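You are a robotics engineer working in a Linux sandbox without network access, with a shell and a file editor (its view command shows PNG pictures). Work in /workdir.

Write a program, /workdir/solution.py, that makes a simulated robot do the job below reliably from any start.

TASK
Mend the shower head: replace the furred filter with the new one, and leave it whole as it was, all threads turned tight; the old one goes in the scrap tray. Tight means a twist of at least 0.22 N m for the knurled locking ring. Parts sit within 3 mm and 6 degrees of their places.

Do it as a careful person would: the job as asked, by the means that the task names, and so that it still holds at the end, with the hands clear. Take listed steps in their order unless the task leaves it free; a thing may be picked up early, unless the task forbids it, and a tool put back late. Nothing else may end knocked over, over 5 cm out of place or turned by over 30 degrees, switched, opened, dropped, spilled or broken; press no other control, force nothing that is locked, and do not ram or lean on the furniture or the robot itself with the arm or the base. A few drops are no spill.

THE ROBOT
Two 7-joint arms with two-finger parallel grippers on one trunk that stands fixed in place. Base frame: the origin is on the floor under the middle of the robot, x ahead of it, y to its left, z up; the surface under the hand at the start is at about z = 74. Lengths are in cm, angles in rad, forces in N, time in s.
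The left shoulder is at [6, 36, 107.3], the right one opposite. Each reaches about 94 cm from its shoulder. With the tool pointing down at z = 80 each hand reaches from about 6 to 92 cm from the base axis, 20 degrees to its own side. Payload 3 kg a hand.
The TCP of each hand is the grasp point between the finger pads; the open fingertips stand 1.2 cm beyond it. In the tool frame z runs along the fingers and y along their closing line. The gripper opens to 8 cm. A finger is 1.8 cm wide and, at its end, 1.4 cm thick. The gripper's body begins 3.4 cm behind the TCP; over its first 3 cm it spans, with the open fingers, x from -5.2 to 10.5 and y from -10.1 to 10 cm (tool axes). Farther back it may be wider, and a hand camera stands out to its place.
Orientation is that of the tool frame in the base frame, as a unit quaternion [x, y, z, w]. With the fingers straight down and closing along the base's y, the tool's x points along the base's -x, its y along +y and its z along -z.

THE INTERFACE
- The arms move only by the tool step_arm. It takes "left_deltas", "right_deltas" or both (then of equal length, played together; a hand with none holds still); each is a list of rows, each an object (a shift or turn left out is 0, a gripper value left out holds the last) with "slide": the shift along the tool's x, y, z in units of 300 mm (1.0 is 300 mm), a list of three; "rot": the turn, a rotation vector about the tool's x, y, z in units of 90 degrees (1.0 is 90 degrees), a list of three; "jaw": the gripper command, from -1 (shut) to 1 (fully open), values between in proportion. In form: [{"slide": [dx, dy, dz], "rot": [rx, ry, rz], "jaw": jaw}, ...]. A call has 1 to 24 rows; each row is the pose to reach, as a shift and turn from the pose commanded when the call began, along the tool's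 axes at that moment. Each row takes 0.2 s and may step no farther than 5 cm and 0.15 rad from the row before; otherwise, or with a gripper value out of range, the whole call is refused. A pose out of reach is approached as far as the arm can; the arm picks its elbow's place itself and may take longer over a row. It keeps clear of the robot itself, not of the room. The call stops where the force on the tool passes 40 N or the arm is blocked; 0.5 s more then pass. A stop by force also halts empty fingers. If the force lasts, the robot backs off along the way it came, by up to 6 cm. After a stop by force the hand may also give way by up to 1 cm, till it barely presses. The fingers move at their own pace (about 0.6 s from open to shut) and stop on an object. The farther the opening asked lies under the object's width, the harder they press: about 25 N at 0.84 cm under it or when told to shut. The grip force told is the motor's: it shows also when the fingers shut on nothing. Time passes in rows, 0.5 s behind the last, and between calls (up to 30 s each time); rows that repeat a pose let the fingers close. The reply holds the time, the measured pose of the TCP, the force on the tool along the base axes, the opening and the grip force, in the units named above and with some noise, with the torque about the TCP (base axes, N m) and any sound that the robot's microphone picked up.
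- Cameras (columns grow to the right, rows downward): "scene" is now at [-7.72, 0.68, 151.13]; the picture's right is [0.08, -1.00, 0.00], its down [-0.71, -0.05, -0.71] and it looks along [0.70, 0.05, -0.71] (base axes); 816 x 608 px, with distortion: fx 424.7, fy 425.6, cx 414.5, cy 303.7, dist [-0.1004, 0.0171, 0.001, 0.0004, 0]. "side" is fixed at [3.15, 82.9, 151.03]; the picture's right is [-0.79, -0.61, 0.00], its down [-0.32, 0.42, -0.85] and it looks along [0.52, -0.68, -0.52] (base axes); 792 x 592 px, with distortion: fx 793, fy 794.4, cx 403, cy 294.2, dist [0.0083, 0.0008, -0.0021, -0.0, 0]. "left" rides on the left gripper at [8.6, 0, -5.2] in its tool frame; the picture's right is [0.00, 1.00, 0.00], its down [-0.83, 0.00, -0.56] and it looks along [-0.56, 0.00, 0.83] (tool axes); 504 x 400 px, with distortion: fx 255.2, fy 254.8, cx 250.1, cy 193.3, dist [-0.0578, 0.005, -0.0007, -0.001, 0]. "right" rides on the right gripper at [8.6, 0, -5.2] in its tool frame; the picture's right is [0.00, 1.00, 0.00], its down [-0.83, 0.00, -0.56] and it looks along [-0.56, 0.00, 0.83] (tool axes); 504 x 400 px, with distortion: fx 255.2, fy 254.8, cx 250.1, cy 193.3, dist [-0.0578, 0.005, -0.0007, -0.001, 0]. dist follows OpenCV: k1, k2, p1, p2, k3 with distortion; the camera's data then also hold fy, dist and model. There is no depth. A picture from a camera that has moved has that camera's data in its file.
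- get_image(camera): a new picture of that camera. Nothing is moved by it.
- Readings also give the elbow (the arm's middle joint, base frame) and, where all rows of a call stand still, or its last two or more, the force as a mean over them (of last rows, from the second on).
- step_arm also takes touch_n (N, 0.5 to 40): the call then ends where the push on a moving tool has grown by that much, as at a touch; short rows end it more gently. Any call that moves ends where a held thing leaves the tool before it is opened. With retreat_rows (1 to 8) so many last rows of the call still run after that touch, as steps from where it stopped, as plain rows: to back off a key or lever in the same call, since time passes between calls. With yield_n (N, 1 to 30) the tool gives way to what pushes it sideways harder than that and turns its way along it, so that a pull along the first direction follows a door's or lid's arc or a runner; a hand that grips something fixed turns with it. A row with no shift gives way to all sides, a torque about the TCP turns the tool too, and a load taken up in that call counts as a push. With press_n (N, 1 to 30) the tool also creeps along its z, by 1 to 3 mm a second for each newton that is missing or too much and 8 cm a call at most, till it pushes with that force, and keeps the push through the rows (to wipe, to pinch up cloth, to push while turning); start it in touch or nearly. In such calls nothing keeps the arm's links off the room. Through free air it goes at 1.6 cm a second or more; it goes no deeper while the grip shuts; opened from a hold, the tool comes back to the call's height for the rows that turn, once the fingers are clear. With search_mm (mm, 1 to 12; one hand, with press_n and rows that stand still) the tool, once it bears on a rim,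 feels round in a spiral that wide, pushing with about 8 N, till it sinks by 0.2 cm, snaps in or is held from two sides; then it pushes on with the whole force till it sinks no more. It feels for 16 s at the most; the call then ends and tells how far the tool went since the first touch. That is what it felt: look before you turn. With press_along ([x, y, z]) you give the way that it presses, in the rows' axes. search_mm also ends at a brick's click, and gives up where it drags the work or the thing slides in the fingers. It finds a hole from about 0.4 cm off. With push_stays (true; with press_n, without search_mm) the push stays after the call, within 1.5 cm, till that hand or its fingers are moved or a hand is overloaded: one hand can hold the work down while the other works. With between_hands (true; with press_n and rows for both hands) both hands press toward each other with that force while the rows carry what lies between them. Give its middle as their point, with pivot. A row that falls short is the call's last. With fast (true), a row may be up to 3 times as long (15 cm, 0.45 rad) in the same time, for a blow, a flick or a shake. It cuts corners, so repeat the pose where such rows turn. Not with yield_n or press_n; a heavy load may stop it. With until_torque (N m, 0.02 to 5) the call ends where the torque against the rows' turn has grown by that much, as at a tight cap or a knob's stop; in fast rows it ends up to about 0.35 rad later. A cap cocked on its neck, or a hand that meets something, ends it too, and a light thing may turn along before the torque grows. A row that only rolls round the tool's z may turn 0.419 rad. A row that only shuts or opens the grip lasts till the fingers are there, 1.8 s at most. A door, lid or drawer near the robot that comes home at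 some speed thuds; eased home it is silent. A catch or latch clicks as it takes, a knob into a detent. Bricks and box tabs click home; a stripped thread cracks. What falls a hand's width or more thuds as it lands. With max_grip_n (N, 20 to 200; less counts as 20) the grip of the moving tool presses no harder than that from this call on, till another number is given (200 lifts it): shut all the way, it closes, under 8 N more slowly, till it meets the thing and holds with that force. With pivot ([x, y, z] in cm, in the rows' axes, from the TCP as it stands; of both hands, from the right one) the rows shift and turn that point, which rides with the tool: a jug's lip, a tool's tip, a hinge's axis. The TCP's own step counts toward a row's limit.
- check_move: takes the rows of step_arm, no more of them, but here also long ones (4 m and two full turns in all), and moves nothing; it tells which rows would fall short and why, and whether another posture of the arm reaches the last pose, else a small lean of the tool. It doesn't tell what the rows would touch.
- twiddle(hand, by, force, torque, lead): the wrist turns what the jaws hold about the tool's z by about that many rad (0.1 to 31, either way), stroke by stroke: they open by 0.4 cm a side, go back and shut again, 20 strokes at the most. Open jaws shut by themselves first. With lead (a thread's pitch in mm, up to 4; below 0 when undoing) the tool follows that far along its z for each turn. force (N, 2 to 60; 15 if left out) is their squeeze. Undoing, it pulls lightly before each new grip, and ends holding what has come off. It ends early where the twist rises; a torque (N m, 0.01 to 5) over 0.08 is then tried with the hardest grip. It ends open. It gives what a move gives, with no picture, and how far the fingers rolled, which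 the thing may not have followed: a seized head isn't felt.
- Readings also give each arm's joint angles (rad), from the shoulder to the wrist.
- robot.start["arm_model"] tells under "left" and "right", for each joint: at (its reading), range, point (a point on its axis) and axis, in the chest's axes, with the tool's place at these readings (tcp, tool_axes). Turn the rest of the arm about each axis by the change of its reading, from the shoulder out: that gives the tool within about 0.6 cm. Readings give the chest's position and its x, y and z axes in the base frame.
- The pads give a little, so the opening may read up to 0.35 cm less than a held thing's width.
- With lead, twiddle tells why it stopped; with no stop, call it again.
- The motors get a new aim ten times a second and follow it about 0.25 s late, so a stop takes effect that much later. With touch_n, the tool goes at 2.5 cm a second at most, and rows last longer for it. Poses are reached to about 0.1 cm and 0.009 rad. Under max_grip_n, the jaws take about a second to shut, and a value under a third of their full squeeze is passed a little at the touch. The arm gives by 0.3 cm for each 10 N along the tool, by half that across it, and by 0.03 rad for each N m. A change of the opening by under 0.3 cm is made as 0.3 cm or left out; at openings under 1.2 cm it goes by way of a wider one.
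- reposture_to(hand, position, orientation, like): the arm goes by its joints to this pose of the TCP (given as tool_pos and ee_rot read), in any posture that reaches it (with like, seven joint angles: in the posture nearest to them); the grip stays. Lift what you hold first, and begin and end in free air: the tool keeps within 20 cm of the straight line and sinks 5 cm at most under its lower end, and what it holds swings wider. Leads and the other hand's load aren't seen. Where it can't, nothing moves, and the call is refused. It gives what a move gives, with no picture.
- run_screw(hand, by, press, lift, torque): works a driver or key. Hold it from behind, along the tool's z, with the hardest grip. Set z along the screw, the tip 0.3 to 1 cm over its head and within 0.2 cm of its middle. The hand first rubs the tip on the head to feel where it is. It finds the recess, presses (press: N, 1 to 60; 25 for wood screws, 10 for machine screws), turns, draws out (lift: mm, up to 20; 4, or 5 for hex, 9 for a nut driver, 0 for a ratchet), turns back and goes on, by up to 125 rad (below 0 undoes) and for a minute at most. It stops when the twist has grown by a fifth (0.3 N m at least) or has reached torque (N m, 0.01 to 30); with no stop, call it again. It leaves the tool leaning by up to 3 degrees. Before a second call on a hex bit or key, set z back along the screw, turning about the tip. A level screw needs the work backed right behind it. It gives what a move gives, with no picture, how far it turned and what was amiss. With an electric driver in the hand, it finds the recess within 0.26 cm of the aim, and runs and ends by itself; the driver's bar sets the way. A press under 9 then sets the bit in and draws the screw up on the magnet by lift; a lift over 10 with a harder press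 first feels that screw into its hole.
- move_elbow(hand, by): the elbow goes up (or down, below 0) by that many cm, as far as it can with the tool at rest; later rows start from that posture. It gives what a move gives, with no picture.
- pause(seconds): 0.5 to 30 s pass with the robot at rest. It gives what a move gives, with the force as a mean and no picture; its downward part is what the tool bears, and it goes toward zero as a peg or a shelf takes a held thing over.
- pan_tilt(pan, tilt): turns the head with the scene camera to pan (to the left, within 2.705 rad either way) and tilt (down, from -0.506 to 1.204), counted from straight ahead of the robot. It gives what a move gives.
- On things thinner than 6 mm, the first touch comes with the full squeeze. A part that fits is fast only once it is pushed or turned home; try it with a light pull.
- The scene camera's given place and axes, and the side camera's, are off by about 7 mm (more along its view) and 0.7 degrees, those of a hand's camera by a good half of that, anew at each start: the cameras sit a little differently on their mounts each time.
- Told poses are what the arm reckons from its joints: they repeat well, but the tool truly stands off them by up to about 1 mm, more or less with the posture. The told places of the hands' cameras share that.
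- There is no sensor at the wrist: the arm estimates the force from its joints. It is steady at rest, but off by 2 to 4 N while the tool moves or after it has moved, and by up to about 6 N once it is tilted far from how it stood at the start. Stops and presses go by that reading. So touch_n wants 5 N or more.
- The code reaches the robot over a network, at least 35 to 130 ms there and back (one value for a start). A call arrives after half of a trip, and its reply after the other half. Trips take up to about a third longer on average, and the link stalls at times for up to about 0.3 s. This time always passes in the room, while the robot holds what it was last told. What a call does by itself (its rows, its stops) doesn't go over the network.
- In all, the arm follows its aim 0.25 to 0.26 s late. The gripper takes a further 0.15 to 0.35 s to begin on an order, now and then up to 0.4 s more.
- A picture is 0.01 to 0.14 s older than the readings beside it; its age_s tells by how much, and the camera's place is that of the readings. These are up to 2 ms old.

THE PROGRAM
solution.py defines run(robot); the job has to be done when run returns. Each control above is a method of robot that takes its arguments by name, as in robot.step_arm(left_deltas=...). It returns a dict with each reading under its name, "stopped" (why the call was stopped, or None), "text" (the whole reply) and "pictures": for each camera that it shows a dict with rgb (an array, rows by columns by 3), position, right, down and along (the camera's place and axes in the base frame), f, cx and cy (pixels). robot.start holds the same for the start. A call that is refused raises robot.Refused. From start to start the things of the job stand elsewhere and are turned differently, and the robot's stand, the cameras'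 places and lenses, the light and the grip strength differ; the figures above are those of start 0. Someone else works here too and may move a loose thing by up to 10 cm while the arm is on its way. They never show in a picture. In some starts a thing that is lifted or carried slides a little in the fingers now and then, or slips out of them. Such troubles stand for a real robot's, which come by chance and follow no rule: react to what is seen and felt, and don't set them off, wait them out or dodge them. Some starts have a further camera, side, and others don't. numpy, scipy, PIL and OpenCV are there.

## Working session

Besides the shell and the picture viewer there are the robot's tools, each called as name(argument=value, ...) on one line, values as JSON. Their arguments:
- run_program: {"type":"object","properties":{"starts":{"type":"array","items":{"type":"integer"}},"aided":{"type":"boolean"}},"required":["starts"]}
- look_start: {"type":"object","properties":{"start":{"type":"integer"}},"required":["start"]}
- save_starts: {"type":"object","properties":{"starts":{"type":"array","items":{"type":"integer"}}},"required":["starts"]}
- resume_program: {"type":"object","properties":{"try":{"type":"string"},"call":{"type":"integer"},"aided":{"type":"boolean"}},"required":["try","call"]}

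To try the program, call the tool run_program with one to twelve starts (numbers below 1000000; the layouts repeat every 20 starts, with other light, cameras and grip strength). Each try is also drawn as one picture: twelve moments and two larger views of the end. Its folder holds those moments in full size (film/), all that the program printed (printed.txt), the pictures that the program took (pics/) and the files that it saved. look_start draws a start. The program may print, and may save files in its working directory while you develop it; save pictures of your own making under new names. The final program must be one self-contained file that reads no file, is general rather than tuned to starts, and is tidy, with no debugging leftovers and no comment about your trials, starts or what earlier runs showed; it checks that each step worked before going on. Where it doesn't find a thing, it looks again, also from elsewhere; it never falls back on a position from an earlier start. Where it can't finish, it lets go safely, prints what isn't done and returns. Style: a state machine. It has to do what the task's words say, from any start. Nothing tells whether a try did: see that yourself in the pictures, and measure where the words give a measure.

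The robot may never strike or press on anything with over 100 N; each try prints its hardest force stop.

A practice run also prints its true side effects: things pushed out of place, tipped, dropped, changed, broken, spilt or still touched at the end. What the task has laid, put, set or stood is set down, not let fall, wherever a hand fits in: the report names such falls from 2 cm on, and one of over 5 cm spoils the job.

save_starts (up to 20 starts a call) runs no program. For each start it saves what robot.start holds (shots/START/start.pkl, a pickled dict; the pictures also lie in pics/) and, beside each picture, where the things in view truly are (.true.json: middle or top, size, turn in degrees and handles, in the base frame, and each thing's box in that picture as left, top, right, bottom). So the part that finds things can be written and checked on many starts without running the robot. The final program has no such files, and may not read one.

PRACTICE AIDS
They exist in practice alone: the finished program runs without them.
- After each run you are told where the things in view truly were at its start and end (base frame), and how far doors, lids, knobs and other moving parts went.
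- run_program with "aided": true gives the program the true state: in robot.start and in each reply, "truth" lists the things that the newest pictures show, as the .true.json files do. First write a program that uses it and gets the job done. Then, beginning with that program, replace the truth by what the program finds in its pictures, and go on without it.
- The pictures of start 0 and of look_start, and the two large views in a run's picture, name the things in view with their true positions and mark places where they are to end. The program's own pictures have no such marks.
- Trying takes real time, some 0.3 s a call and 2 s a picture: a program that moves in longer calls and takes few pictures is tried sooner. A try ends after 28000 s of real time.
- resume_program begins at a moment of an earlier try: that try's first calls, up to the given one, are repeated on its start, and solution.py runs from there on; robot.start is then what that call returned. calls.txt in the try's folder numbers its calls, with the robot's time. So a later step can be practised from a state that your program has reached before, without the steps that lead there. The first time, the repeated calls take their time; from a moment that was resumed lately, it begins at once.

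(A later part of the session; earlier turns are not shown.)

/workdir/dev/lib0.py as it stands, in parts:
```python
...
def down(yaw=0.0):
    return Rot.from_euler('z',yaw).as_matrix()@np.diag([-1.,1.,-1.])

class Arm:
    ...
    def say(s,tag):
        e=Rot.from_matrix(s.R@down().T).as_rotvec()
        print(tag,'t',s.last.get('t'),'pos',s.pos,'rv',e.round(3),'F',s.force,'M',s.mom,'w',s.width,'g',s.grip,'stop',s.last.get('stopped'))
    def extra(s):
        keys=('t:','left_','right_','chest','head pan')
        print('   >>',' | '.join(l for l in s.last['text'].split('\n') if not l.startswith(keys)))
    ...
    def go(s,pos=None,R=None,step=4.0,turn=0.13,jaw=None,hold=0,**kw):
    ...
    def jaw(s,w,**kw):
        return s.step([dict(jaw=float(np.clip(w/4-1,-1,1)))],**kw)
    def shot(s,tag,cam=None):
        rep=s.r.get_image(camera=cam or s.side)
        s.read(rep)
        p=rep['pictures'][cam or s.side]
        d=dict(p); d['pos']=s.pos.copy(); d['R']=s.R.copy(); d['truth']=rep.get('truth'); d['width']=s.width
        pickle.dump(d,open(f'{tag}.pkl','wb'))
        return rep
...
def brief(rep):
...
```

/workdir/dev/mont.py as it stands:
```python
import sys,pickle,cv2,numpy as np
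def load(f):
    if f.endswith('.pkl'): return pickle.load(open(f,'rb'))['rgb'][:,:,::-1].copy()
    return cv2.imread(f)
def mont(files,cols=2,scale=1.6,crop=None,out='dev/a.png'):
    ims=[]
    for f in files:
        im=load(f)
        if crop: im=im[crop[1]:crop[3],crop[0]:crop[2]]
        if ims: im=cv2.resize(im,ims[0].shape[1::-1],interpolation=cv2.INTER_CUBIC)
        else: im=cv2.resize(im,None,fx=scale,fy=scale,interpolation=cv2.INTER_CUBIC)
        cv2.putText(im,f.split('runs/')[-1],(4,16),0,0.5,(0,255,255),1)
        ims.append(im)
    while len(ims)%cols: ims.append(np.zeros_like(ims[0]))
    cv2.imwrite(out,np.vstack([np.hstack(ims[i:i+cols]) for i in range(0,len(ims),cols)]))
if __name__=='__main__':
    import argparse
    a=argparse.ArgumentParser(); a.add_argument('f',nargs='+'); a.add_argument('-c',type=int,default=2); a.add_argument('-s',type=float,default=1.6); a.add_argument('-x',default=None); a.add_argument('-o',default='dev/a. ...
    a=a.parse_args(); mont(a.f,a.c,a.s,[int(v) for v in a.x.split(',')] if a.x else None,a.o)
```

```bash
cd /workdir; cat runs/004_start1/printed.txt | cut -c1-230
```

```text
start t 103.4 pos [68.79  3.93 83.06] rv [ 0.002  0.    -1.002] F [0.3 1.5 0.9] M [-0.11  0.08  0.06] w 7.1 g 0.0 stop None
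grip t 105.1 pos [68.77  3.92 83.06] rv [ 0.002  0.    -0.993] F [-1.4  0.4  0. ] M [-0.06 -0.05  0.  ] w 5.75 g 22.1 stop None
turn t 106.3 pos [68.78  4.02 83.1 ] rv [-0.006 -0.002 -0.656] F [-1.  -0.6 -1.3] M [-0.28 -0.06 -0.15] w 5.75 g 21.7 stop None
       holder [68.8, 4.0, 75.8] y-139 t0 | body [68.8, 4.0, 79.2] y-136 t1 | face [68.7, 4.1, 83.7] y-136 t1 | ring [68.8, 4.1, 82.4] y23 t1
turn t 108.4 pos [68.83  4.03 83.2 ] rv [ 0.002  0.004 -0.301] F [-0.8  0.4 -0.5] M [-0.25 -0.15 -0.04] w 5.75 g 21.5 stop None
       holder [68.8, 4.0, 75.8] y-139 t0 | body [68.8, 4.0, 79.4] y-136 t1 | face [68.8, 4.1, 83.9] y-136 t1 | ring [68.8, 4.0, 82.6] y43 t1
turn t 110.1 pos [68.83  4.04 83.26] rv [ 0.002 -0.002  0.05 ] F [-0.3  2.1 -1. ] M [-0.02 -0.07 -0.19] w 5.75 g 21.5 stop None
       holder [68.8, 4.0, 75.8] y-139 t0 | body [68.8, 4.0, 79.3] y-136 t1 | face [68.7, 4.1, 83.8] y-136 t1 | ring [68.8, 4.0, 82.6] y63 t1
turn t 111.5 pos [68.84  4.06 83.15] rv [0.004 0.002 0.401] F [-0.8  2.7 -0.2] M [ 0.03 -0.15 -0.18] w 5.75 g 22.3 stop None
       holder [68.8, 4.0, 75.8] y-139 t0 | body [68.8, 4.0, 79.2] y-136 t1 | face [68.8, 4.1, 83.7] y-136 t1 | ring [68.8, 4.0, 82.5] y83 t1
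turn t 112.8 pos [68.7   4.01 83.12] rv [0.004 0.002 0.752] F [-2.   5.   2.3] M [ 0.2   0.04 -0.13] w 5.75 g 21.6 stop None
       holder [68.8, 4.0, 75.8] y-139 t0 | body [68.7, 4.0, 79.2] y-136 t0 | face [68.7, 4.0, 83.7] y-136 t0 | ring [68.7, 4.0, 82.5] y103 t0
turn t 114.1 pos [68.68  3.96 83.14] rv [0.004 0.002 1.098] F [-3.6  5.   1.7] M [ 0.01  0.06 -0.16] w 5.75 g 22.0 stop None
       holder [68.8, 4.0, 75.8] y-139 t0 | body [68.8, 3.9, 79.2] y-136 t1 | face [68.7, 3.9, 83.7] y-136 t1 | ring [68.7, 3.9, 82.5] y123 t1
pull t 115.6 pos [68.71  3.88 83.52] rv [0.002 0.006 1.098] F [-3.9  3.5 -5.5] M [-0.25 -0.1  -0.31] w 5.75 g 22.4 stop None
       holder [68.8, 4.0, 75.8] y-139 t0 | body [68.8, 3.9, 79.6] y-137 t1 | face [68.6, 3.8, 84.1] y-137 t1 | ring [68.7, 3.8, 82.8] y123 t1
       holder [68.8, 4.0, 75.8] y-139 t0 | body [68.8, 4.0, 79.2] y-138 t0 | face [68.7, 4.0, 83.7] y-138 t0 | ring [68.8, 4.0, 82.5] y123 t0
grip t 124.7 pos [68.8   4.06 83.19] rv [-0.002 -0.006 -0.994] F [-0.4  0.5 -1.2] M [-0.05 -0.21 -0.12] w 5.75 g 21.8 stop None
turn t 125.9 pos [68.8   4.01 83.2 ] rv [ 0.006  0.    -0.656] F [-2.6  2.1 -0.1] M [-0.03 -0.36 -0.12] w 5.75 g 21.7 stop None
       holder [68.8, 4.0, 75.8] y-139 t0 | body [68.8, 4.0, 79.2] y-136 t1 | face [68.9, 4.1, 83.7] y-136 t1 | ring [68.9, 4.0, 82.5] y142 t1
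turn t 127.2 pos [68.83  4.05 83.22] rv [ 0.002  0.    -0.295] F [-2.3  3.8  3.1] M [-0.1  -0.28 -0.26] w 5.75 g 21.7 stop None
       holder [68.8, 4.0, 75.8] y-139 t0 | body [68.8, 4.0, 79.2] y-136 t1 | face [68.9, 4.1, 83.7] y-137 t1 | ring [68.9, 4.0, 82.5] y163 t1
turn t 128.5 pos [68.82  4.08 83.23] rv [0.004 0.004 0.048] F [-1.3  5.4  1.8] M [ 0.07 -0.12 -0.25] w 5.75 g 21.6 stop None
       holder [68.8, 4.0, 75.8] y-139 t0 | body [68.8, 4.0, 79.2] y-137 t1 | face [68.9, 4.1, 83.7] y-137 t1 | ring [68.9, 4.1, 82.5] y-178 t1
turn t 130.0 pos [68.77  4.04 83.24] rv [0.006 0.002 0.403] F [-1.7  7.2  2.5] M [ 0.11 -0.07 -0.14] w 5.75 g 22.0 stop None
       holder [68.8, 4.0, 75.8] y-139 t0 | body [68.8, 4.0, 79.2] y-137 t1 | face [68.8, 4.1, 83.7] y-137 t1 | ring [68.8, 4.0, 82.5] y-157 t1
turn t 131.3 pos [68.75  3.98 83.3 ] rv [0.002 0.004 0.752] F [-4.4  6.2  4.5] M [ 0.08  0.1  -0.16] w 5.75 g 21.5 stop None
       holder [68.8, 4.0, 75.8] y-139 t0 | body [68.8, 4.0, 79.2] y-137 t0 | face [68.8, 4.0, 83.7] y-137 t0 | ring [68.8, 4.0, 82.5] y-138 t0
turn t 132.7 pos [68.78  3.91 83.37] rv [-0.015  0.     1.101] F [-3.4  5.5  5.3] M [-0.3   0.01 -0.07] w 5.75 g 21.7 stop None
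       holder [68.8, 4.0, 75.8] y-139 t0 | body [68.8, 3.9, 79.2] y-137 t1 | face [68.8, 3.9, 83.7] y-137 t1 | ring [68.8, 3.9, 82.6] y-118 t1
pull t 134.2 pos [68.82  3.79 83.63] rv [-0.019 -0.002  1.098] F [-1.5  1.6 -0.8] M [-0.26 -0.2  -0.13] w 5.75 g 21.0 stop None
       holder [68.8, 4.0, 75.8] y-139 t0 | body [68.8, 3.9, 79.2] y-138 t2 | face [68.8, 3.8, 83.7] y-138 t2 | ring [68.9, 3.8, 82.8] y-118 t1
       holder [68.8, 4.0, 75.8] y-139 t0 | body [68.8, 4.0, 79.2] y-138 t0 | face [68.8, 3.9, 83.7] y-138 t0 | ring [68.8, 3.9, 82.5] y-117 t0
grip t 143.2 pos [68.81  4.   83.21] rv [-0.002  0.    -0.994] F [-1.7 -0.6 -0.6] M [-0.06 -0.32 -0.19] w 5.75 g 22.3 stop None
turn t 144.4 pos [68.79  4.02 83.22] rv [ 0.     0.004 -0.654] F [-1.6  0.4  0. ] M [-0.13 -0.16 -0.05] w 5.75 g 21.8 stop None
       holder [68.8, 4.0, 75.8] y-139 t0 | body [68.8, 4.0, 79.2] y-138 t0 | face [68.9, 4.0, 83.7] y-138 t0 | ring [68.9, 4.0, 82.5] y-97 t0
turn t 145.7 pos [68.78  3.99 83.35] rv [ 0.002 -0.004 -0.299] F [-0.3  0.5 -1.1] M [-0.19 -0.15 -0.09] w 5.75 g 22.0 stop None
       holder [68.8, 4.0, 75.8] y-139 t0 | body [68.8, 4.0, 79.2] y-138 t1 | face [69.0, 4.1, 83.7] y-138 t1 | ring [68.9, 4.0, 82.6] y-77 t0
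turn t 147.2 pos [68.8   3.96 83.23] rv [ 0.    -0.002  0.05 ] F [-2.6  0.4  1.2] M [-0.21 -0.12  0.03] w 5.75 g 22.6 stop None
       holder [68.8, 4.0, 75.8] y-139 t0 | body [68.8, 4.0, 79.2] y-139 t1 | face [69.0, 4.0, 83.7] y-138 t1 | ring [68.9, 4.0, 82.6] y-57 t0
turn t 148.5 pos [68.82  3.98 83.25] rv [-0.002  0.002  0.399] F [-1.1  0.1 -0.7] M [-0.29 -0.2  -0.21] w 5.75 g 22.0 stop None
       holder [68.8, 4.0, 75.8] y-139 t0 | body [68.8, 4.0, 79.2] y-138 t1 | face [69.0, 4.0, 83.7] y-138 t1 | ring [68.9, 4.0, 82.6] y-37 t0
turn t 149.9 pos [68.81  4.06 83.28] rv [0.004 0.002 0.754] F [0.3 0.4 0.3] M [-0.13 -0.19 -0.2 ] w 5.75 g 21.8 stop None
       holder [68.8, 4.0, 75.8] y-139 t0 | body [68.8, 4.0, 79.2] y-139 t1 | face [69.0, 4.1, 83.7] y-138 t1 | ring [68.9, 4.1, 82.6] y-17 t0
turn t 151.2 pos [68.82  4.01 83.3 ] rv [ 0.    -0.002  1.101] F [-2.1  0.7  1.6] M [-0.14 -0.28 -0.23] w 5.75 g 22.5 stop None
       holder [68.8, 4.0, 75.8] y-139 t0 | body [68.8, 4.0, 79.2] y-139 t1 | face [68.9, 4.1, 83.7] y-138 t1 | ring [68.9, 4.0, 82.6] y3 t0
pull t 152.7 pos [68.81  4.01 83.88] rv [ 0.    -0.002  1.098] F [-1.3  0.3 -2.4] M [-0.02 -0.35 -0.21] w 5.75 g 22.0 stop None
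       holder [68.8, 4.0, 75.8] y-139 t0 | body [68.8, 4.0, 79.2] y-139 t0 | face [68.8, 4.0, 83.7] y-138 t0 | ring [68.9, 4.0, 83.2] y3 t0
       holder [68.8, 4.0, 75.8] y-139 t0 | body [68.7, 4.0, 79.2] y-139 t0 | face [68.7, 4.0, 83.7] y-144 t0 | ring [68.7, 4.0, 82.5] y6 t0
```

```bash
cd /workdir; cat > dev/x4.py <<'E'
def run(robot):
    L=Arm(robot,'left'); Rr=Arm(robot,'right')
    c=np.array([68.75,4.0])
    L.go([c[0],c[1],83.0],down(0)); L.go([c[0],c[1],83.0],down(0)); L.jaw(0,max_grip_n=25); L.say('grip'); brief(L.shot('g'))
    p=L.pos.copy()
    L.go(p+[0,0,1.5],step=0.5); L.say('up2'); brief(L.shot('up2'))
    L.go(p+[0,0,7.],step=1); L.say('up7'); brief(L.shot('up7'))
    L.go([c[0]-15,c[1]+10,88],down(0)); L.say('aside'); brief(L.shot('aside'))
    L.go([c[0]-15,c[1]+10,76.5]); L.say('low');
    L.go([c[0]-15,c[1]+10,74.5],touch_n=5,step=0.3); L.say('touch'); L.extra(); brief(L.shot('touch'))
    L.jaw(8); L.go(L.pos+[0,0,7]); brief(L.shot('ring_down'))
    L.go([L.pos[0],L.pos[1],92]); L.shot('ring_down2')
    L.go([c[0],c[1],92]); brief(L.shot('noring92'))
    L.go([c[0],c[1],84.2],step=2); brief(L.shot('noring84'))
    L.jaw(0,max_grip_n=25); L.say('gripface'); brief(L.shot('gface'))
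    p=L.pos.copy()
    L.go(p+[0,0,2.],step=0.5); L.say('up2'); brief(L.shot('fup2'))
    L.go(p+[0,0,7.],step=1); L.say('up7'); brief(L.shot('fup7'))
    L.go([c[0]-17,c[1]-3,90],down(0)); L.say('aside'); brief(L.shot('faside'))
    L.go([c[0]-17,c[1]-3,77.5]); L.say('low');
    L.go([c[0]-17,c[1]-3,75],touch_n=5,step=0.3); L.say('touch'); L.extra(); brief(L.shot('ftouch'))
    L.jaw(8); L.go(L.pos+[0,0,7]); brief(L.shot('face_down'))
    L.go([L.pos[0],L.pos[1],92])
    L.go([c[0],c[1],92]); brief(L.shot('noface92'))
    L.go([c[0],c[1],87],step=2); brief(L.shot('noface87')); L.shot('s_noface','side')
    print([t for t in L.last['truth'] if 'filter' in t['name']])
E
cat dev/lib0.py dev/x4.py > solution.py
```

```text
(no output)
```

resume_program(try="004_start1", call=62, aided=true)

```text
start 1: the program ran to its end; ended at 182 s after 42 calls; force stops 0; side effects: none; picture: runs/005_start1/film.png
truly, at the start (base frame, cm): shower head holder middle [68.8, 4.0, 75.8], turned -139.0 degrees; shower head body middle [68.8, 4.0, 79.2], turned -139.0 degrees; new filter middle [66.8, 28.7, 75.8], turned -82.0 degrees; spray face middle [68.8, 4.0, 83.7], turned -139.0 degrees; knurled locking ring middle [68.8, 4.0, 81.9], turned -139.0 degrees; scrap tray top [70.7, -28.5, 74.4], turned -89.0 degrees; scrap tray middle [70.7, -28.5, 75.2], turned -89.0 degrees; spares tray middle [66.8, 28.7, 74.6], turned -82.0 degrees
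truly, at the end (base frame, cm): shower head holder middle [68.8, 4.0, 75.8], turned -139.0 degrees; shower head body middle [68.8, 4.0, 79.2], turned -138.0 degrees; new filter middle [66.8, 28.7, 75.8], turned -82.0 degrees; spray face middle [51.9, 0.9, 75.7], turned -136.0 degrees; knurled locking ring middle [53.8, 14.0, 74.8], turned -60.0 degrees; furred filter middle [68.8, 3.9, 83.4], turned -139.0 degrees; scrap tray top [70.7, -28.5, 74.4], turned -89.0 degrees; shower head leaflet middle [90.7, 11.3, 87.3], turned -98.0 degrees; spares tray middle [66.8, 28.7, 74.6], turned -82.0 degrees; scrap tray middle [70.7, -28.5, 75.2], turned -89.0 degrees; guest towel middle [69.4, -53.5, 76.4], its own corners [[57.7, -49.5, 74.7], [59.3, -59.9, 74.7], [80.0, -59.9, 76.5], [81.9, -47.6, 78.9]], 26% lying open; laundry tub middle [69.5, -53.7, 77.2], turned -90.0 degrees
-136 t0 | ring [53.8, 14.0, 74.8] y-60 t0
up2 t 167.9 pos [68.72  3.9  86.11] rv [ 0.002  0.    -0.002] F [-0.8  1.  -1.9] M [-0.1  -0.21 -0.28] w 4.31 g 22.1 stop None
       holder [68.8, 4.0, 75.8] y-139 t0 | body [68.8, 4.0, 79.2] y-138 t0 | face [68.8, 3.9, 85.6] y-136 t0 | ring [53.8, 14.0, 74.8] y-60 t0 | fur [68.8, 3.9, 83.4] y-139 t0
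up7 t 169.9 pos [68.77  3.91 91.21] rv [ 0.002  0.    -0.002] F [ 0.5  0.1 -1.4] M [-0.17 -0.11 -0.32] w 4.31 g 22.8 stop None
       holder [68.8, 4.0, 75.8] y-139 t0 | body [68.8, 4.0, 79.2] y-138 t0 | face [68.9, 3.9, 90.7] y-136 t0 | ring [53.8, 14.0, 74.8] y-60 t0 | fur [68.8, 3.9, 83.4] y-139 t0
aside t 171.6 pos [51.78  1.03 89.9 ] rv [ 0.004 -0.002  0.   ] F [-0.5 -0.6 -1.3] M [-0.08 -0.34 -0.19] w 4.31 g 22.1 stop None
       holder [68.8, 4.0, 75.8] y-139 t0 | body [68.8, 4.0, 79.2] y-138 t0 | face [51.9, 1.0, 89.5] y-136 t0 | ring [53.8, 14.0, 74.8] y-60 t0 | fur [68.8, 3.9, 83.4] y-139 t0
low t 173.1 pos [51.77  0.92 77.54] rv [ 0.002 -0.004 -0.002] F [-0.7  0.8  0.1] M [-0.31 -0.01 -0.22] w 4.31 g 22.2 stop None
touch t 175.0 pos [51.8   0.91 76.2 ] rv [ 0.002 -0.002 -0.002] F [0.1 1.8 1.7] M [-0.33 -0.03  0.03] w 4.3 g 22.1 stop stopped in row 7 (left hand): the force on the tool changed by as much as was asked; the commanded pose now lies on the row's line, as far along as the tool got
   >> left joints allow a turn about the tool's z of: [5.061, -2.094] | stopped in row 7 (left hand): the force on the tool changed by as much as was asked; the commanded pose now lies on the row's line, as far along as the tool got
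       holder [68.8, 4.0, 75.8] y-139 t0 | body [68.8, 4.0, 79.2] y-138 t0 | face [51.9, 0.9, 75.7] y-136 t0 | ring [53.8, 14.0, 74.8] y-60 t0
       holder [68.8, 4.0, 75.8] y-139 t0 | body [68.8, 4.0, 79.2] y-138 t0 | face [51.9, 0.9, 75.7] y-136 t0 | ring [53.8, 14.0, 74.8] y-60 t0
       holder [68.8, 4.0, 75.8] y-139 t0 | body [68.8, 4.0, 79.2] y-138 t0 | face [51.9, 0.9, 75.7] y-136 t0 | ring [53.8, 14.0, 74.8] y-60 t0 | fur [68.8, 3.9, 83.4] y-139 t0
       holder [68.8, 4.0, 75.8] y-139 t0 | body [68.8, 4.0, 79.2] y-138 t0 | face [51.9, 0.9, 75.7] y-136 t0 | ring [53.8, 14.0, 74.8] y-60 t0 | fur [68.8, 3.9, 83.4] y-139 t0
[{'name': 'new filter', 'centre': [66.8, 28.7, 75.8], 'size': [3.0, 3.0, 2.8], 'yaw': -82.0, 'tilt': 0, 'foot_top_z': [74.4, 77.2]}, {'name': 'furred filter', 'centre': [68.8, 3.9, 83.4], 'size': [3.0, 3.0, 2.8], 'yaw': -139.0, 'tilt': 0, 'foot_top_z': [82.0, 84.8]}]
```

```bash
cd /workdir; cat runs/005_start1/printed.txt | cut -c1-250; R=runs/005_start1; python3 dev/mont.py $R/up2.pkl $R/up7.pkl $R/ring_down.pkl $R/noring92.pkl $R/noring84.pkl $R/fup2.pkl $R/fup7.pkl $R/face_down.pkl $R/noface87.pkl -c 3 -s 1.3
```

```text
grip t 147.0 pos [68.78  3.99 83.19] rv [-0.004  0.     0.004] F [-3.2  0.9  7.4] M [-0.05 -0.11 -0.17] w 5.75 g 22.0 stop None
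       holder [68.8, 4.0, 75.8] y-139 t0 | body [68.8, 4.0, 79.2] y-138 t0 | face [68.9, 4.0, 83.7] y-137 t0 | ring [68.9, 4.0, 82.5] y-60 t0
up2 t 148.6 pos [68.75  4.03 84.31] rv [-0.006  0.002 -0.002] F [-0.9  0.2 -2.5] M [-0.32 -0.27 -0.24] w 5.75 g 21.5 stop None
       holder [68.8, 4.0, 75.8] y-139 t0 | body [68.8, 4.0, 79.2] y-138 t0 | face [68.9, 4.0, 83.7] y-138 t0 | ring [68.8, 4.0, 83.6] y-60 t1
up7 t 150.5 pos [68.75  4.01 90.15] rv [-0.006  0.002  0.   ] F [-1.3 -0.2 -2.1] M [-0.25 -0.19 -0.09] w 5.75 g 21.9 stop None
       holder [68.8, 4.0, 75.8] y-139 t0 | body [68.8, 4.0, 79.2] y-138 t0 | face [68.9, 4.0, 83.7] y-138 t0 | ring [68.8, 4.0, 89.5] y-60 t1
aside t 152.4 pos [53.76 13.98 87.98] rv [ 0.002 -0.002 -0.002] F [-1.3  0.5  0.1] M [-0.01 -0.44 -0.14] w 5.75 g 21.8 stop None
       holder [68.8, 4.0, 75.8] y-139 t0 | body [68.8, 4.0, 79.2] y-138 t0 | face [68.9, 4.0, 83.7] y-138 t0 | ring [53.8, 14.0, 87.3] y-60 t0
low t 153.7 pos [53.79 13.99 76.58] rv [ 0.002 -0.004 -0.002] F [-1.4  0.7 -0.8] M [-0.27 -0.33 -0.18] w 5.75 g 22.0 stop None
touch t 155.3 pos [53.77 14.04 75.55] rv [ 0.002 -0.002 -0.002] F [-0.8 -0.2  0.8] M [-0.14 -0.16 -0.08] w 5.75 g 21.6 stop stopped in row 5 (left hand): the force on the tool changed by as much as was asked; the commanded pose now lies on the row's 
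   >> left joints allow a turn about the tool's z of: [4.887, -2.443] | stopped in row 5 (left hand): the force on the tool changed by as much as was asked; the commanded pose now lies on the row's line, as far along as the tool got
       holder [68.8, 4.0, 75.8] y-139 t0 | body [68.8, 4.0, 79.2] y-138 t0 | face [68.9, 4.0, 83.7] y-138 t0 | ring [53.8, 14.0, 74.9] y-60 t0
       holder [68.8, 4.0, 75.8] y-139 t0 | body [68.8, 4.0, 79.2] y-138 t0 | face [68.9, 4.0, 83.7] y-138 t0 | ring [53.8, 14.0, 74.8] y-60 t0
       holder [68.8, 4.0, 75.8] y-139 t0 | body [68.8, 4.0, 79.2] y-138 t0 | face [68.9, 4.0, 83.7] y-138 t0 | ring [53.8, 14.0, 74.8] y-60 t0
       holder [68.8, 4.0, 75.8] y-139 t0 | body [68.8, 4.0, 79.2] y-138 t0 | face [68.9, 4.0, 83.7] y-138 t0 | ring [53.8, 14.0, 74.8] y-60 t0
gripface t 166.2 pos [68.76  3.93 84.2 ] rv [ 0.002 -0.002 -0.002] F [-1.7  0.1  2.7] M [-0.11 -0.31 -0.17] w 4.31 g 22.4 stop None
       holder [68.8, 4.0, 75.8] y-139 t0 | body [68.8, 4.0, 79.2] y-138 t0 | face [68.9, 3.9, 83.7] y-136 t0 | ring [53.8, 14.0, 74.8] y-60 t0
up2 t 167.9 pos [68.72  3.9  86.11] rv [ 0.002  0.    -0.002] F [-0.8  1.  -1.9] M [-0.1  -0.21 -0.28] w 4.31 g 22.1 stop None
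       holder [68.8, 4.0, 75.8] y-139 t0 | body [68.8, 4.0, 79.2] y-138 t0 | face [68.8, 3.9, 85.6] y-136 t0 | ring [53.8, 14.0, 74.8] y-60 t0 | fur [68.8, 3.9, 83.4] y-139 t0
up7 t 169.9 pos [68.77  3.91 91.21] rv [ 0.002  0.    -0.002] F [ 0.5  0.1 -1.4] M [-0.17 -0.11 -0.32] w 4.31 g 22.8 stop None
       holder [68.8, 4.0, 75.8] y-139 t0 | body [68.8, 4.0, 79.2] y-138 t0 | face [68.9, 3.9, 90.7] y-136 t0 | ring [53.8, 14.0, 74.8] y-60 t0 | fur [68.8, 3.9, 83.4] y-139 t0
aside t 171.6 pos [51.78  1.03 89.9 ] rv [ 0.004 -0.002  0.   ] F [-0.5 -0.6 -1.3] M [-0.08 -0.34 -0.19] w 4.31 g 22.1 stop None
       holder [68.8, 4.0, 75.8] y-139 t0 | body [68.8, 4.0, 79.2] y-138 t0 | face [51.9, 1.0, 89.5] y-136 t0 | ring [53.8, 14.0, 74.8] y-60 t0 | fur [68.8, 3.9, 83.4] y-139 t0
low t 173.1 pos [51.77  0.92 77.54] rv [ 0.002 -0.004 -0.002] F [-0.7  0.8  0.1] M [-0.31 -0.01 -0.22] w 4.31 g 22.2 stop None
touch t 175.0 pos [51.8   0.91 76.2 ] rv [ 0.002 -0.002 -0.002] F [0.1 1.8 1.7] M [-0.33 -0.03  0.03] w 4.3 g 22.1 stop stopped in row 7 (left hand): the force on the tool changed by as much as was asked; the commanded pose now lies on the row's line
   >> left joints allow a turn about the tool's z of: [5.061, -2.094] | stopped in row 7 (left hand): the force on the tool changed by as much as was asked; the commanded pose now lies on the row's line, as far along as the tool got
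       holder [68.8, 4.0, 75.8] y-139 t0 | body [68.8, 4.0, 79.2] y-138 t0 | face [51.9, 0.9, 75.7] y-136 t0 | ring [53.8, 14.0, 74.8] y-60 t0
       holder [68.8, 4.0, 75.8] y-139 t0 | body [68.8, 4.0, 79.2] y-138 t0 | face [51.9, 0.9, 75.7] y-136 t0 | ring [53.8, 14.0, 74.8] y-60 t0
       holder [68.8, 4.0, 75.8] y-139 t0 | body [68.8, 4.0, 79.2] y-138 t0 | face [51.9, 0.9, 75.7] y-136 t0 | ring [53.8, 14.0, 74.8] y-60 t0 | fur [68.8, 3.9, 83.4] y-139 t0
       holder [68.8, 4.0, 75.8] y-139 t0 | body [68.8, 4.0, 79.2] y-138 t0 | face [51.9, 0.9, 75.7] y-136 t0 | ring [53.8, 14.0, 74.8] y-60 t0 | fur [68.8, 3.9, 83.4] y-139 t0
[{'name': 'new filter', 'centre': [66.8, 28.7, 75.8], 'size': [3.0, 3.0, 2.8], 'yaw': -82.0, 'tilt': 0, 'foot_top_z': [74.4, 77.2]}, {'name': 'furred filter', 'centre': [68.8, 3.9, 83.4], 'size': [3.0, 3.0, 2.8], 'yaw': -139.0, 'tilt': 0, 'foot_top_z
```

View /workdir/dev/a.png

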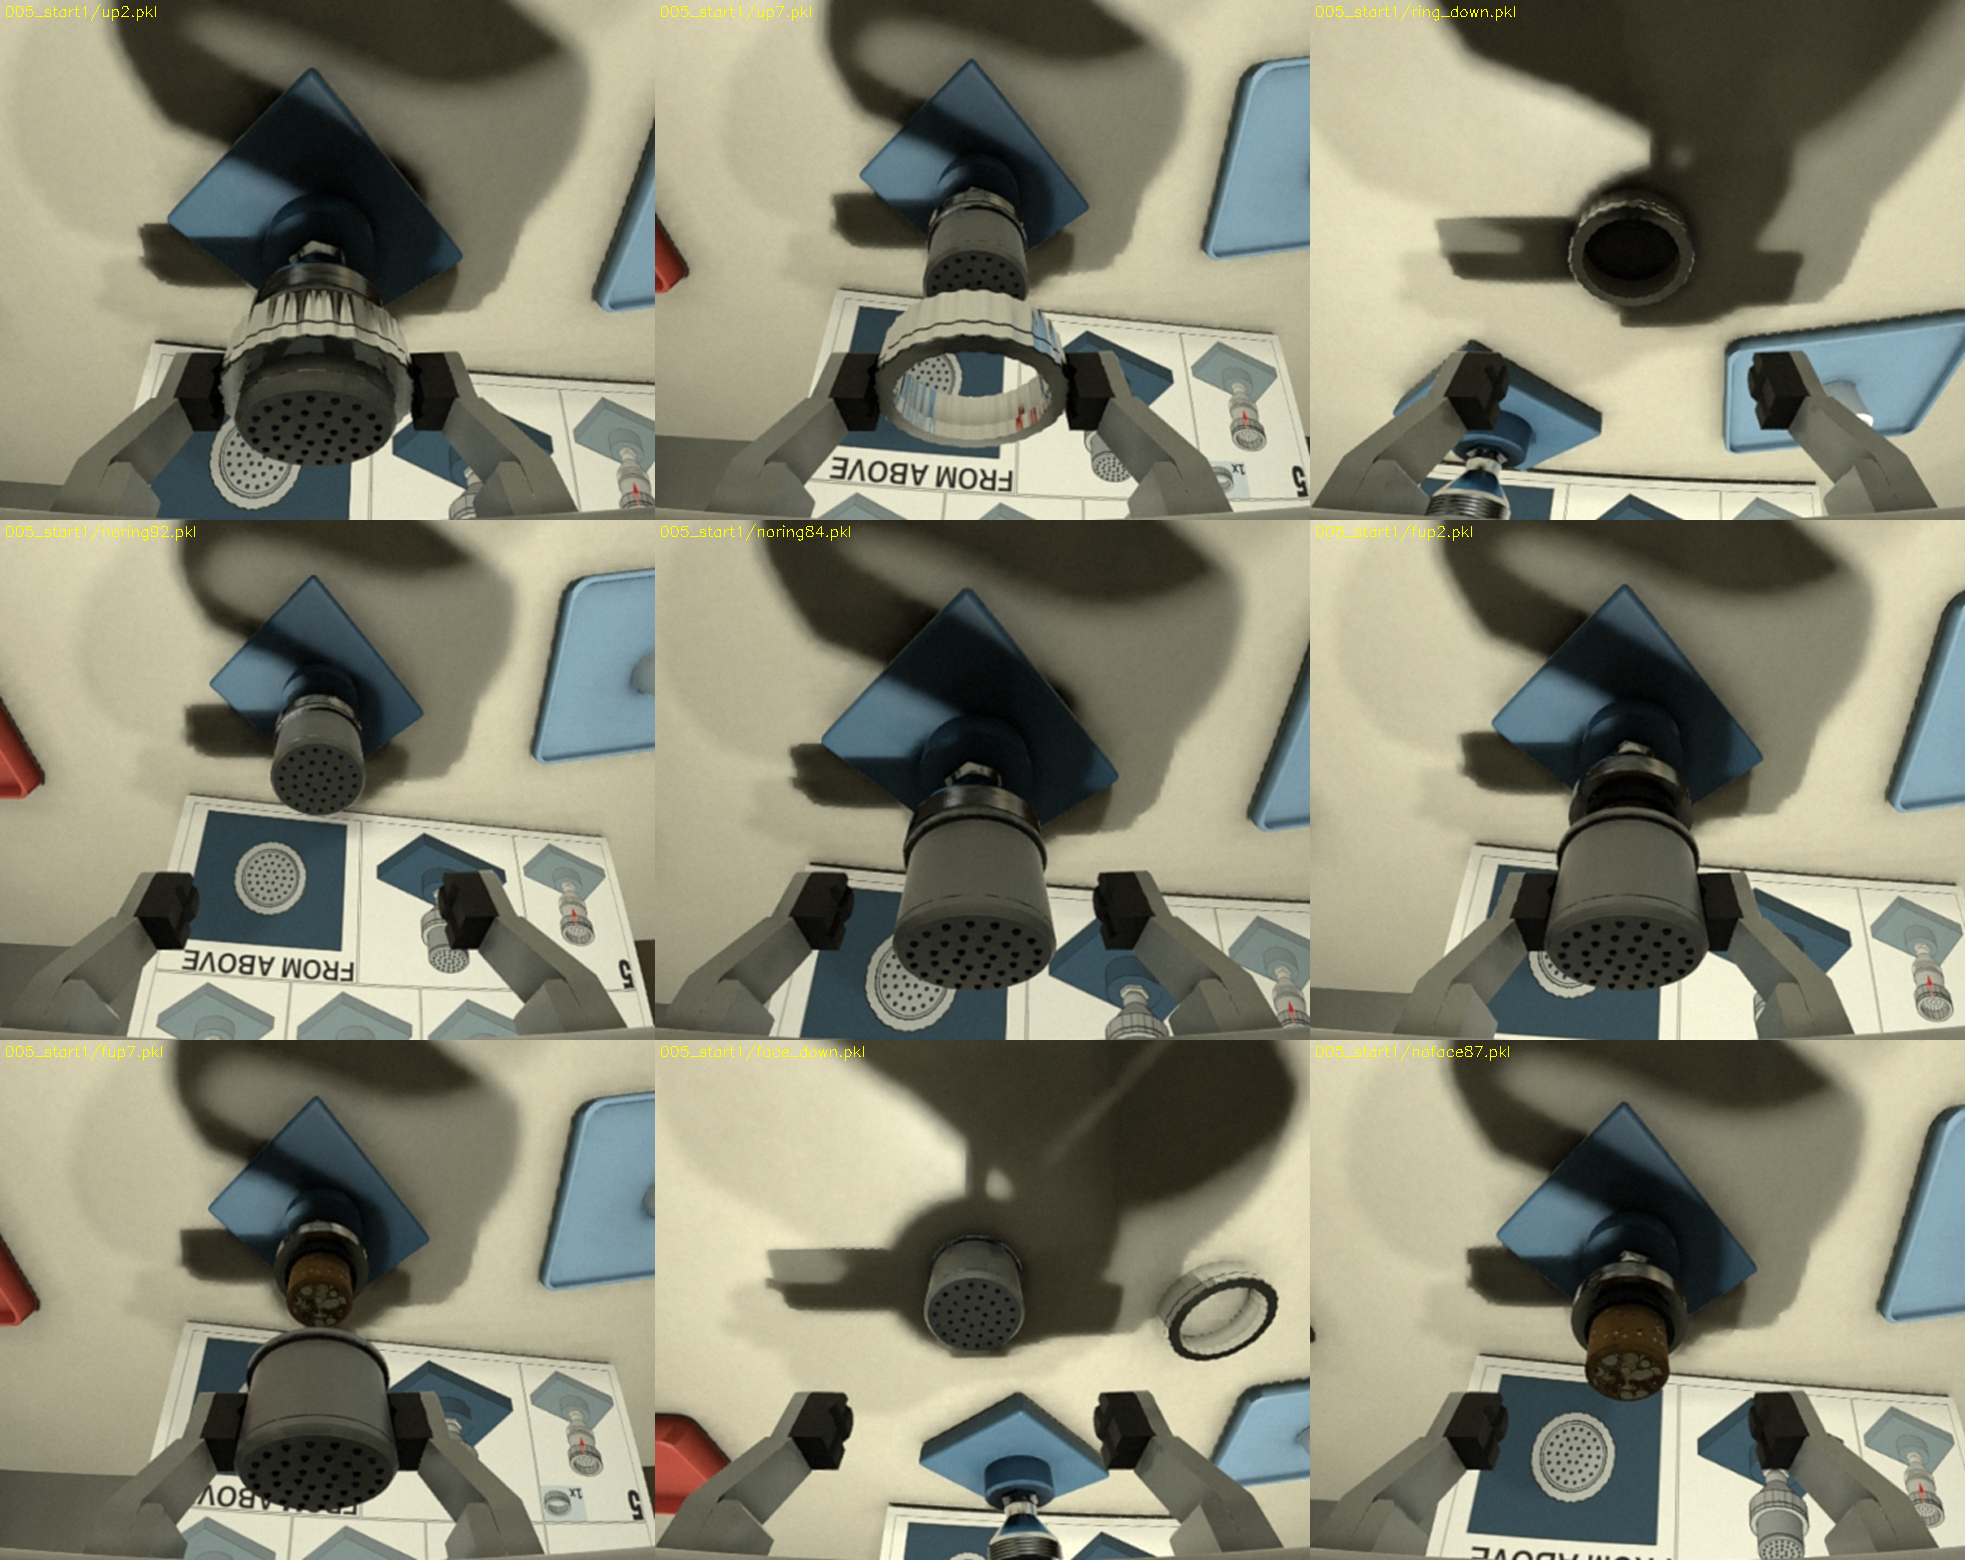

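```bash
cd /workdir; tail -2 runs/005_start1/calls.txt; cat > dev/x5.py <<'E'
def run(robot):
    L=Arm(robot,'left'); Rr=Arm(robot,'right')
    c=np.array([68.78,3.98])
    def at(p,**k):
        L.go(p,down(0),**k); L.go(p,down(0))
    at([c[0],c[1],84.2],step=2); L.jaw(0,max_grip_n=20); L.say('grip'); brief(L.shot('g'))
    L.go([c[0],c[1],91],step=1); L.say('up'); brief(L.shot('up'))
    L.go([70.7,-20,91]); L.say('over'); L.go([70.7,-28.5,88]); L.say('over tray'); L.shot('tray')
    L.go([70.7,-28.5,78]); L.go([70.7,-28.5,75],touch_n=5,step=0.3); L.say('touch'); L.jaw(5); 
    L.go([70.7,-28.5,92]); brief(L.shot('tray2'))
    L.jaw(8)
    L.go([c[0],c[1],92]); L.shot('empty92')
    at([c[0],c[1],88]); L.shot('empty88')
    at([c[0],c[1],85]); L.shot('empty85'); L.shot('s_empty','side')
    L.go([c[0],c[1],90]); 
    at([66.8,28.7,84]); L.shot('new84');
    at([66.8,28.7,80]); L.shot('new80');
    at([66.8,28.7,76.6]); L.shot('new76');L.jaw(0,max_grip_n=20); L.say('grip'); brief(L.shot('gnew'))
    L.go([66.8,28.7,90]); at([c[0],c[1],88]); brief(L.shot('ins88'))
    at([c[0],c[1],85.3]); brief(L.shot('ins85'))
    L.go([c[0],c[1],83.5],touch_n=5,step=0.3); L.say('touch'); brief(L.shot('ins'))
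    L.jaw(8); L.go([c[0],c[1],90]); brief(L.shot('ins_done'))
    L.go([51.85,0.9,90]); at([51.85,0.9,76.2]); L.jaw(0,max_grip_n=25); L.say('grip')
    L.go([51.85,0.9,90]); at([c[0],c[1],88]); brief(L.shot('f88'))
    L.go([c[0],c[1],83.5],touch_n=5,step=0.3); L.say('touch'); brief(L.shot('fins'))
    L.jaw(8); L.go([c[0],c[1],90]); brief(L.shot('f_done'))
    L.go([53.8,14.0,90]); at([53.8,14.0,75.55]); L.jaw(0,max_grip_n=25); L.say('grip')
    L.go([53.8,14.0,90]); at([c[0],c[1],88]); brief(L.shot('r88'))
    L.go([c[0],c[1],82.5],touch_n=5,step=0.3); L.say('touch'); brief(L.shot('rins'))
E
cat dev/lib0.py dev/x5.py > solution.py
```

```text
103 181.7 s get_image
104 181.9 s get_image
```

resume_program(try="005_start1", call=104, aided=true)

```text
start 1: the program ran to its end; ended at 354 s after 162 calls; force stops 0; side effects: shower ring is still touched; picture: runs/006_start1/film.png
truly, at the start (base frame, cm): shower head holder middle [68.8, 4.0, 75.8], turned -139.0 degrees; shower head body middle [68.8, 4.0, 79.2], turned -139.0 degrees; new filter middle [66.8, 28.7, 75.8], turned -82.0 degrees; spray face middle [68.8, 4.0, 83.7], turned -139.0 degrees; knurled locking ring middle [68.8, 4.0, 81.9], turned -139.0 degrees; scrap tray top [70.7, -28.5, 74.4], turned -89.0 degrees; scrap tray middle [70.7, -28.5, 75.2], turned -89.0 degrees; spares tray middle [66.8, 28.7, 74.6], turned -82.0 degrees
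truly, at the end (base frame, cm): shower head holder middle [68.8, 4.0, 75.8], turned -139.0 degrees; shower head body middle [68.8, 4.0, 79.2], turned -138.0 degrees; new filter middle [68.8, 3.9, 83.4], turned -81.0 degrees; spray face middle [68.9, 3.9, 83.7], turned -136.0 degrees; knurled locking ring middle [68.8, 3.9, 82.5], turned -60.0 degrees; furred filter middle [64.7, -18.8, 75.5], turned -178.0 degrees; scrap tray top [70.7, -28.5, 74.4], turned -89.0 degrees; shower head leaflet middle [90.7, 11.3, 87.3], turned -98.0 degrees; spares tray middle [66.8, 28.7, 74.6], turned -82.0 degrees; scrap tray middle [70.7, -28.5, 75.2], turned -89.0 degrees; guest towel middle [69.4, -53.5, 76.4], its own corners [[57.7, -49.5, 74.7], [59.3, -59.9, 74.7], [80.0, -59.9, 76.5], [81.9, -47.6, 78.9]], 26% lying open; laundry tub middle [69.5, -53.7, 77.2], turned -90.0 degrees
M [-0.15 -0.3  -0.06] w 2.9 g 18.0 stop stopped in row 6 (left hand): the force on the tool changed by as much as was asked; the commanded pose now lies on the row's line, as far along as the tool got
       holder [68.8, 4.0, 75.8] y-139 t0 | body [68.8, 4.0, 79.2] y-138 t0 | new [68.8, 3.9, 83.4] y-80 t0 | face [51.9, 0.9, 75.7] y-136 t0 | ring [53.8, 14.0, 74.8] y-60 t0 | fur [64.7, -18.8, 75.5] y-178 t90
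       holder [68.8, 4.0, 75.8] y-139 t0 | body [68.8, 4.0, 79.2] y-138 t0 | new [68.8, 3.9, 83.4] y-81 t0 | face [51.9, 0.9, 75.7] y-136 t0 | ring [53.8, 14.0, 74.8] y-60 t0 | fur [64.7, -18.8, 75.5] y-178 t90
grip t 329.4 pos [51.8   0.91 76.26] rv [ 0.004  0.002 -0.006] F [-0.8  0.6 -1.1] M [-0.23 -0.14 -0.13] w 4.3 g 22.1 stop None
       holder [68.8, 4.0, 75.8] y-139 t0 | body [68.8, 4.0, 79.2] y-138 t0 | new [68.8, 3.9, 83.4] y-81 t0 | face [68.9, 4.0, 87.5] y-135 t0 | ring [53.8, 14.0, 74.8] y-60 t0 | fur [64.7, -18.8, 75.5] y-178 t90
touch t 336.6 pos [68.81  3.99 84.86] rv [-0.004 -0.002  0.002] F [-0.7  0.7  0.9] M [-0.03 -0.13 -0.03] w 4.29 g 22.2 stop stopped in row 13 (left hand): the force on the tool changed by as much as was asked; the commanded pose now lies on the row's line, as far along as the tool got
       holder [68.8, 4.0, 75.8] y-139 t0 | body [68.8, 4.0, 79.2] y-138 t0 | new [68.8, 3.9, 83.4] y-81 t0 | face [68.9, 4.0, 84.3] y-135 t0 | ring [53.8, 14.0, 74.8] y-60 t0 | fur [64.7, -18.8, 75.5] y-178 t90
       holder [68.8, 4.0, 75.8] y-139 t0 | body [68.8, 4.0, 79.2] y-138 t0 | new [68.8, 3.9, 83.4] y-81 t0 | face [68.8, 4.0, 83.7] y-136 t0 | ring [53.8, 14.0, 74.8] y-60 t0 | fur [64.7, -18.8, 75.5] y-178 t90
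grip t 345.8 pos [53.77 14.01 75.47] rv [-0.002  0.004 -0.006] F [-2.  -0.3  0.2] M [ 0.2 -0.3 -0.1] w 5.75 g 22.2 stop None
       holder [68.8, 4.0, 75.8] y-139 t0 | body [68.8, 4.0, 79.2] y-138 t0 | new [68.8, 3.9, 83.4] y-81 t0 | face [68.8, 4.0, 83.7] y-136 t0 | ring [68.8, 4.0, 87.3] y-60 t1 | fur [64.7, -18.8, 75.5] y-178 t90
touch t 354.1 pos [68.76  3.94 83.13] rv [ 0.006 -0.004 -0.006] F [-0.2  1.2  0.6] M [-0.17 -0.26 -0.11] w 5.75 g 21.6 stop stopped in row 19 (left hand): the force on the tool changed by as much as was asked; the commanded pose now lies on the row's line, as far along as the tool got
       holder [68.8, 4.0, 75.8] y-139 t0 | body [68.8, 4.0, 79.2] y-138 t1 | new [68.8, 3.9, 83.4] y-81 t1 | face [68.9, 3.9, 83.7] y-136 t1 | ring [68.8, 3.9, 82.5] y-60 t1 | fur [64.7, -18.8, 75.5] y-178 t90
```

```bash
cd /workdir; cat runs/006_start1/printed.txt | cut -c1-250; R=runs/006_start1; tail -1 $R/calls.txt; python3 dev/mont.py $R/up.pkl $R/tray2.pkl $R/empty88.pkl $R/empty85.pkl $R/new84.pkl $R/new80.pkl $R/ins88.pkl $R/ins_done.pkl $R/rins.pkl -c 3 -s 1.3
```

```text
grip t 187.1 pos [68.84  3.98 84.13] rv [ 0.002 -0.002  0.008] F [-0.6 -0.1  0.7] M [-0.2  -0.04  0.01] w 2.92 g 17.6 stop None
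       holder [68.8, 4.0, 75.8] y-139 t0 | body [68.8, 4.0, 79.2] y-138 t0 | face [51.9, 0.9, 75.7] y-136 t0 | ring [53.8, 14.0, 74.8] y-60 t0 | fur [68.8, 4.0, 83.4] y-139 t0
up t 189.2 pos [68.81  4.08 91.05] rv [0.002 0.    0.008] F [-1.5 -0.1 -1.8] M [-0.13 -0.44 -0.32] w 2.92 g 17.1 stop None
       holder [68.8, 4.0, 75.8] y-139 t0 | body [68.8, 4.0, 79.2] y-138 t0 | face [51.9, 0.9, 75.7] y-136 t0 | ring [53.8, 14.0, 74.8] y-60 t0 | fur [68.7, 4.1, 90.3] y-139 t0
over t 191.4 pos [ 69.91 -13.09  91.01] rv [-0.002  0.002  0.006] F [-0.4  0.7  0.9] M [-0.25 -0.24 -0.15] w 2.92 g 18.1 stop None
over tray t 192.2 pos [ 69.86 -13.27  91.04] rv [-0.004  0.     0.006] F [-0.3  2.6  0.1] M [-0.28 -0.16 -0.21] w 2.92 g 17.5 stop None
touch t 291.4 pos [ 64.51 -20.14  78.57] rv [-0.034 -0.028  0.01 ] F [-0.1  0.   2.2] M [-0.04  0.01 -0.08] w 2.92 g 17.7 stop stopped in row 3 (left hand): the force on the tool changed by as much as was asked; the commanded pose now lies on the row
       holder [68.8, 4.0, 75.8] y-139 t0 | body [68.8, 4.0, 79.2] y-138 t0 | face [51.9, 0.9, 75.7] y-136 t0 | ring [53.8, 14.0, 74.8] y-60 t0 | fur [64.7, -18.8, 75.5] y-178 t90
grip t 312.1 pos [66.84 28.72 76.57] rv [-0.002  0.004  0.002] F [-2.1  1.5  1.5] M [-0.27 -0.35 -0.04] w 2.9 g 17.6 stop None
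       holder [68.8, 4.0, 75.8] y-139 t0 | body [68.8, 4.0, 79.2] y-138 t0 | face [51.9, 0.9, 75.7] y-136 t0 | ring [53.8, 14.0, 74.8] y-60 t0 | fur [64.7, -18.8, 75.5] y-178 t90
       holder [68.8, 4.0, 75.8] y-139 t0 | body [68.8, 4.0, 79.2] y-138 t0 | new [68.7, 4.0, 87.3] y-81 t0 | face [51.9, 0.9, 75.7] y-136 t0 | ring [53.8, 14.0, 74.8] y-60 t0 | fur [64.7, -18.8, 75.5] y-178 t90
       holder [68.8, 4.0, 75.8] y-139 t0 | body [68.8, 4.0, 79.2] y-138 t0 | new [68.7, 4.0, 84.6] y-80 t0 | face [51.9, 0.9, 75.7] y-136 t0 | ring [53.8, 14.0, 74.8] y-60 t0 | fur [64.7, -18.8, 75.5] y-178 t90
touch t 320.1 pos [68.81  3.92 84.13] rv [0.    0.008 0.004] F [-1.5  0.2  0.5] M [-0.15 -0.3  -0.06] w 2.9 g 18.0 stop stopped in row 6 (left hand): the force on the tool changed by as much as was asked; the commanded pose now lies on the row's line
       holder [68.8, 4.0, 75.8] y-139 t0 | body [68.8, 4.0, 79.2] y-138 t0 | new [68.8, 3.9, 83.4] y-80 t0 | face [51.9, 0.9, 75.7] y-136 t0 | ring [53.8, 14.0, 74.8] y-60 t0 | fur [64.7, -18.8, 75.5] y-178 t90
       holder [68.8, 4.0, 75.8] y-139 t0 | body [68.8, 4.0, 79.2] y-138 t0 | new [68.8, 3.9, 83.4] y-81 t0 | face [51.9, 0.9, 75.7] y-136 t0 | ring [53.8, 14.0, 74.8] y-60 t0 | fur [64.7, -18.8, 75.5] y-178 t90
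grip t 329.4 pos [51.8   0.91 76.26] rv [ 0.004  0.002 -0.006] F [-0.8  0.6 -1.1] M [-0.23 -0.14 -0.13] w 4.3 g 22.1 stop None
       holder [68.8, 4.0, 75.8] y-139 t0 | body [68.8, 4.0, 79.2] y-138 t0 | new [68.8, 3.9, 83.4] y-81 t0 | face [68.9, 4.0, 87.5] y-135 t0 | ring [53.8, 14.0, 74.8] y-60 t0 | fur [64.7, -18.8, 75.5] y-178 t90
touch t 336.6 pos [68.81  3.99 84.86] rv [-0.004 -0.002  0.002] F [-0.7  0.7  0.9] M [-0.03 -0.13 -0.03] w 4.29 g 22.2 stop stopped in row 13 (left hand): the force on the tool changed by as much as was asked; the commanded pose now lies on the row's
       holder [68.8, 4.0, 75.8] y-139 t0 | body [68.8, 4.0, 79.2] y-138 t0 | new [68.8, 3.9, 83.4] y-81 t0 | face [68.9, 4.0, 84.3] y-135 t0 | ring [53.8, 14.0, 74.8] y-60 t0 | fur [64.7, -18.8, 75.5] y-178 t90
       holder [68.8, 4.0, 75.8] y-139 t0 | body [68.8, 4.0, 79.2] y-138 t0 | new [68.8, 3.9, 83.4] y-81 t0 | face [68.8, 4.0, 83.7] y-136 t0 | ring [53.8, 14.0, 74.8] y-60 t0 | fur [64.7, -18.8, 75.5] y-178 t90
grip t 345.8 pos [53.77 14.01 75.47] rv [-0.002  0.004 -0.006] F [-2.  -0.3  0.2] M [ 0.2 -0.3 -0.1] w 5.75 g 22.2 stop None
       holder [68.8, 4.0, 75.8] y-139 t0 | body [68.8, 4.0, 79.2] y-138 t0 | new [68.8, 3.9, 83.4] y-81 t0 | face [68.8, 4.0, 83.7] y-136 t0 | ring [68.8, 4.0, 87.3] y-60 t1 | fur [64.7, -18.8, 75.5] y-178 t90
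touch t 354.1 pos [68.76  3.94 83.13] rv [ 0.006 -0.004 -0.006] F [-0.2  1.2  0.6] M [-0.17 -0.26 -0.11] w 5.75 g 21.6 stop stopped in row 19 (left hand): the force on the tool changed by as much as was asked; the commanded pose now lies on the row's
       holder [68.8, 4.0, 75.8] y-139 t0 | body [68.8, 4.0, 79.2] y-138 t1 | new [68.8, 3.9, 83.4] y-81 t1 | face [68.9, 3.9, 83.7] y-136 t1 | ring [68.8, 3.9, 82.5] y-60 t1 | fur [64.7, -18.8, 75.5] y-178 t90
266 354.2 s get_image
```

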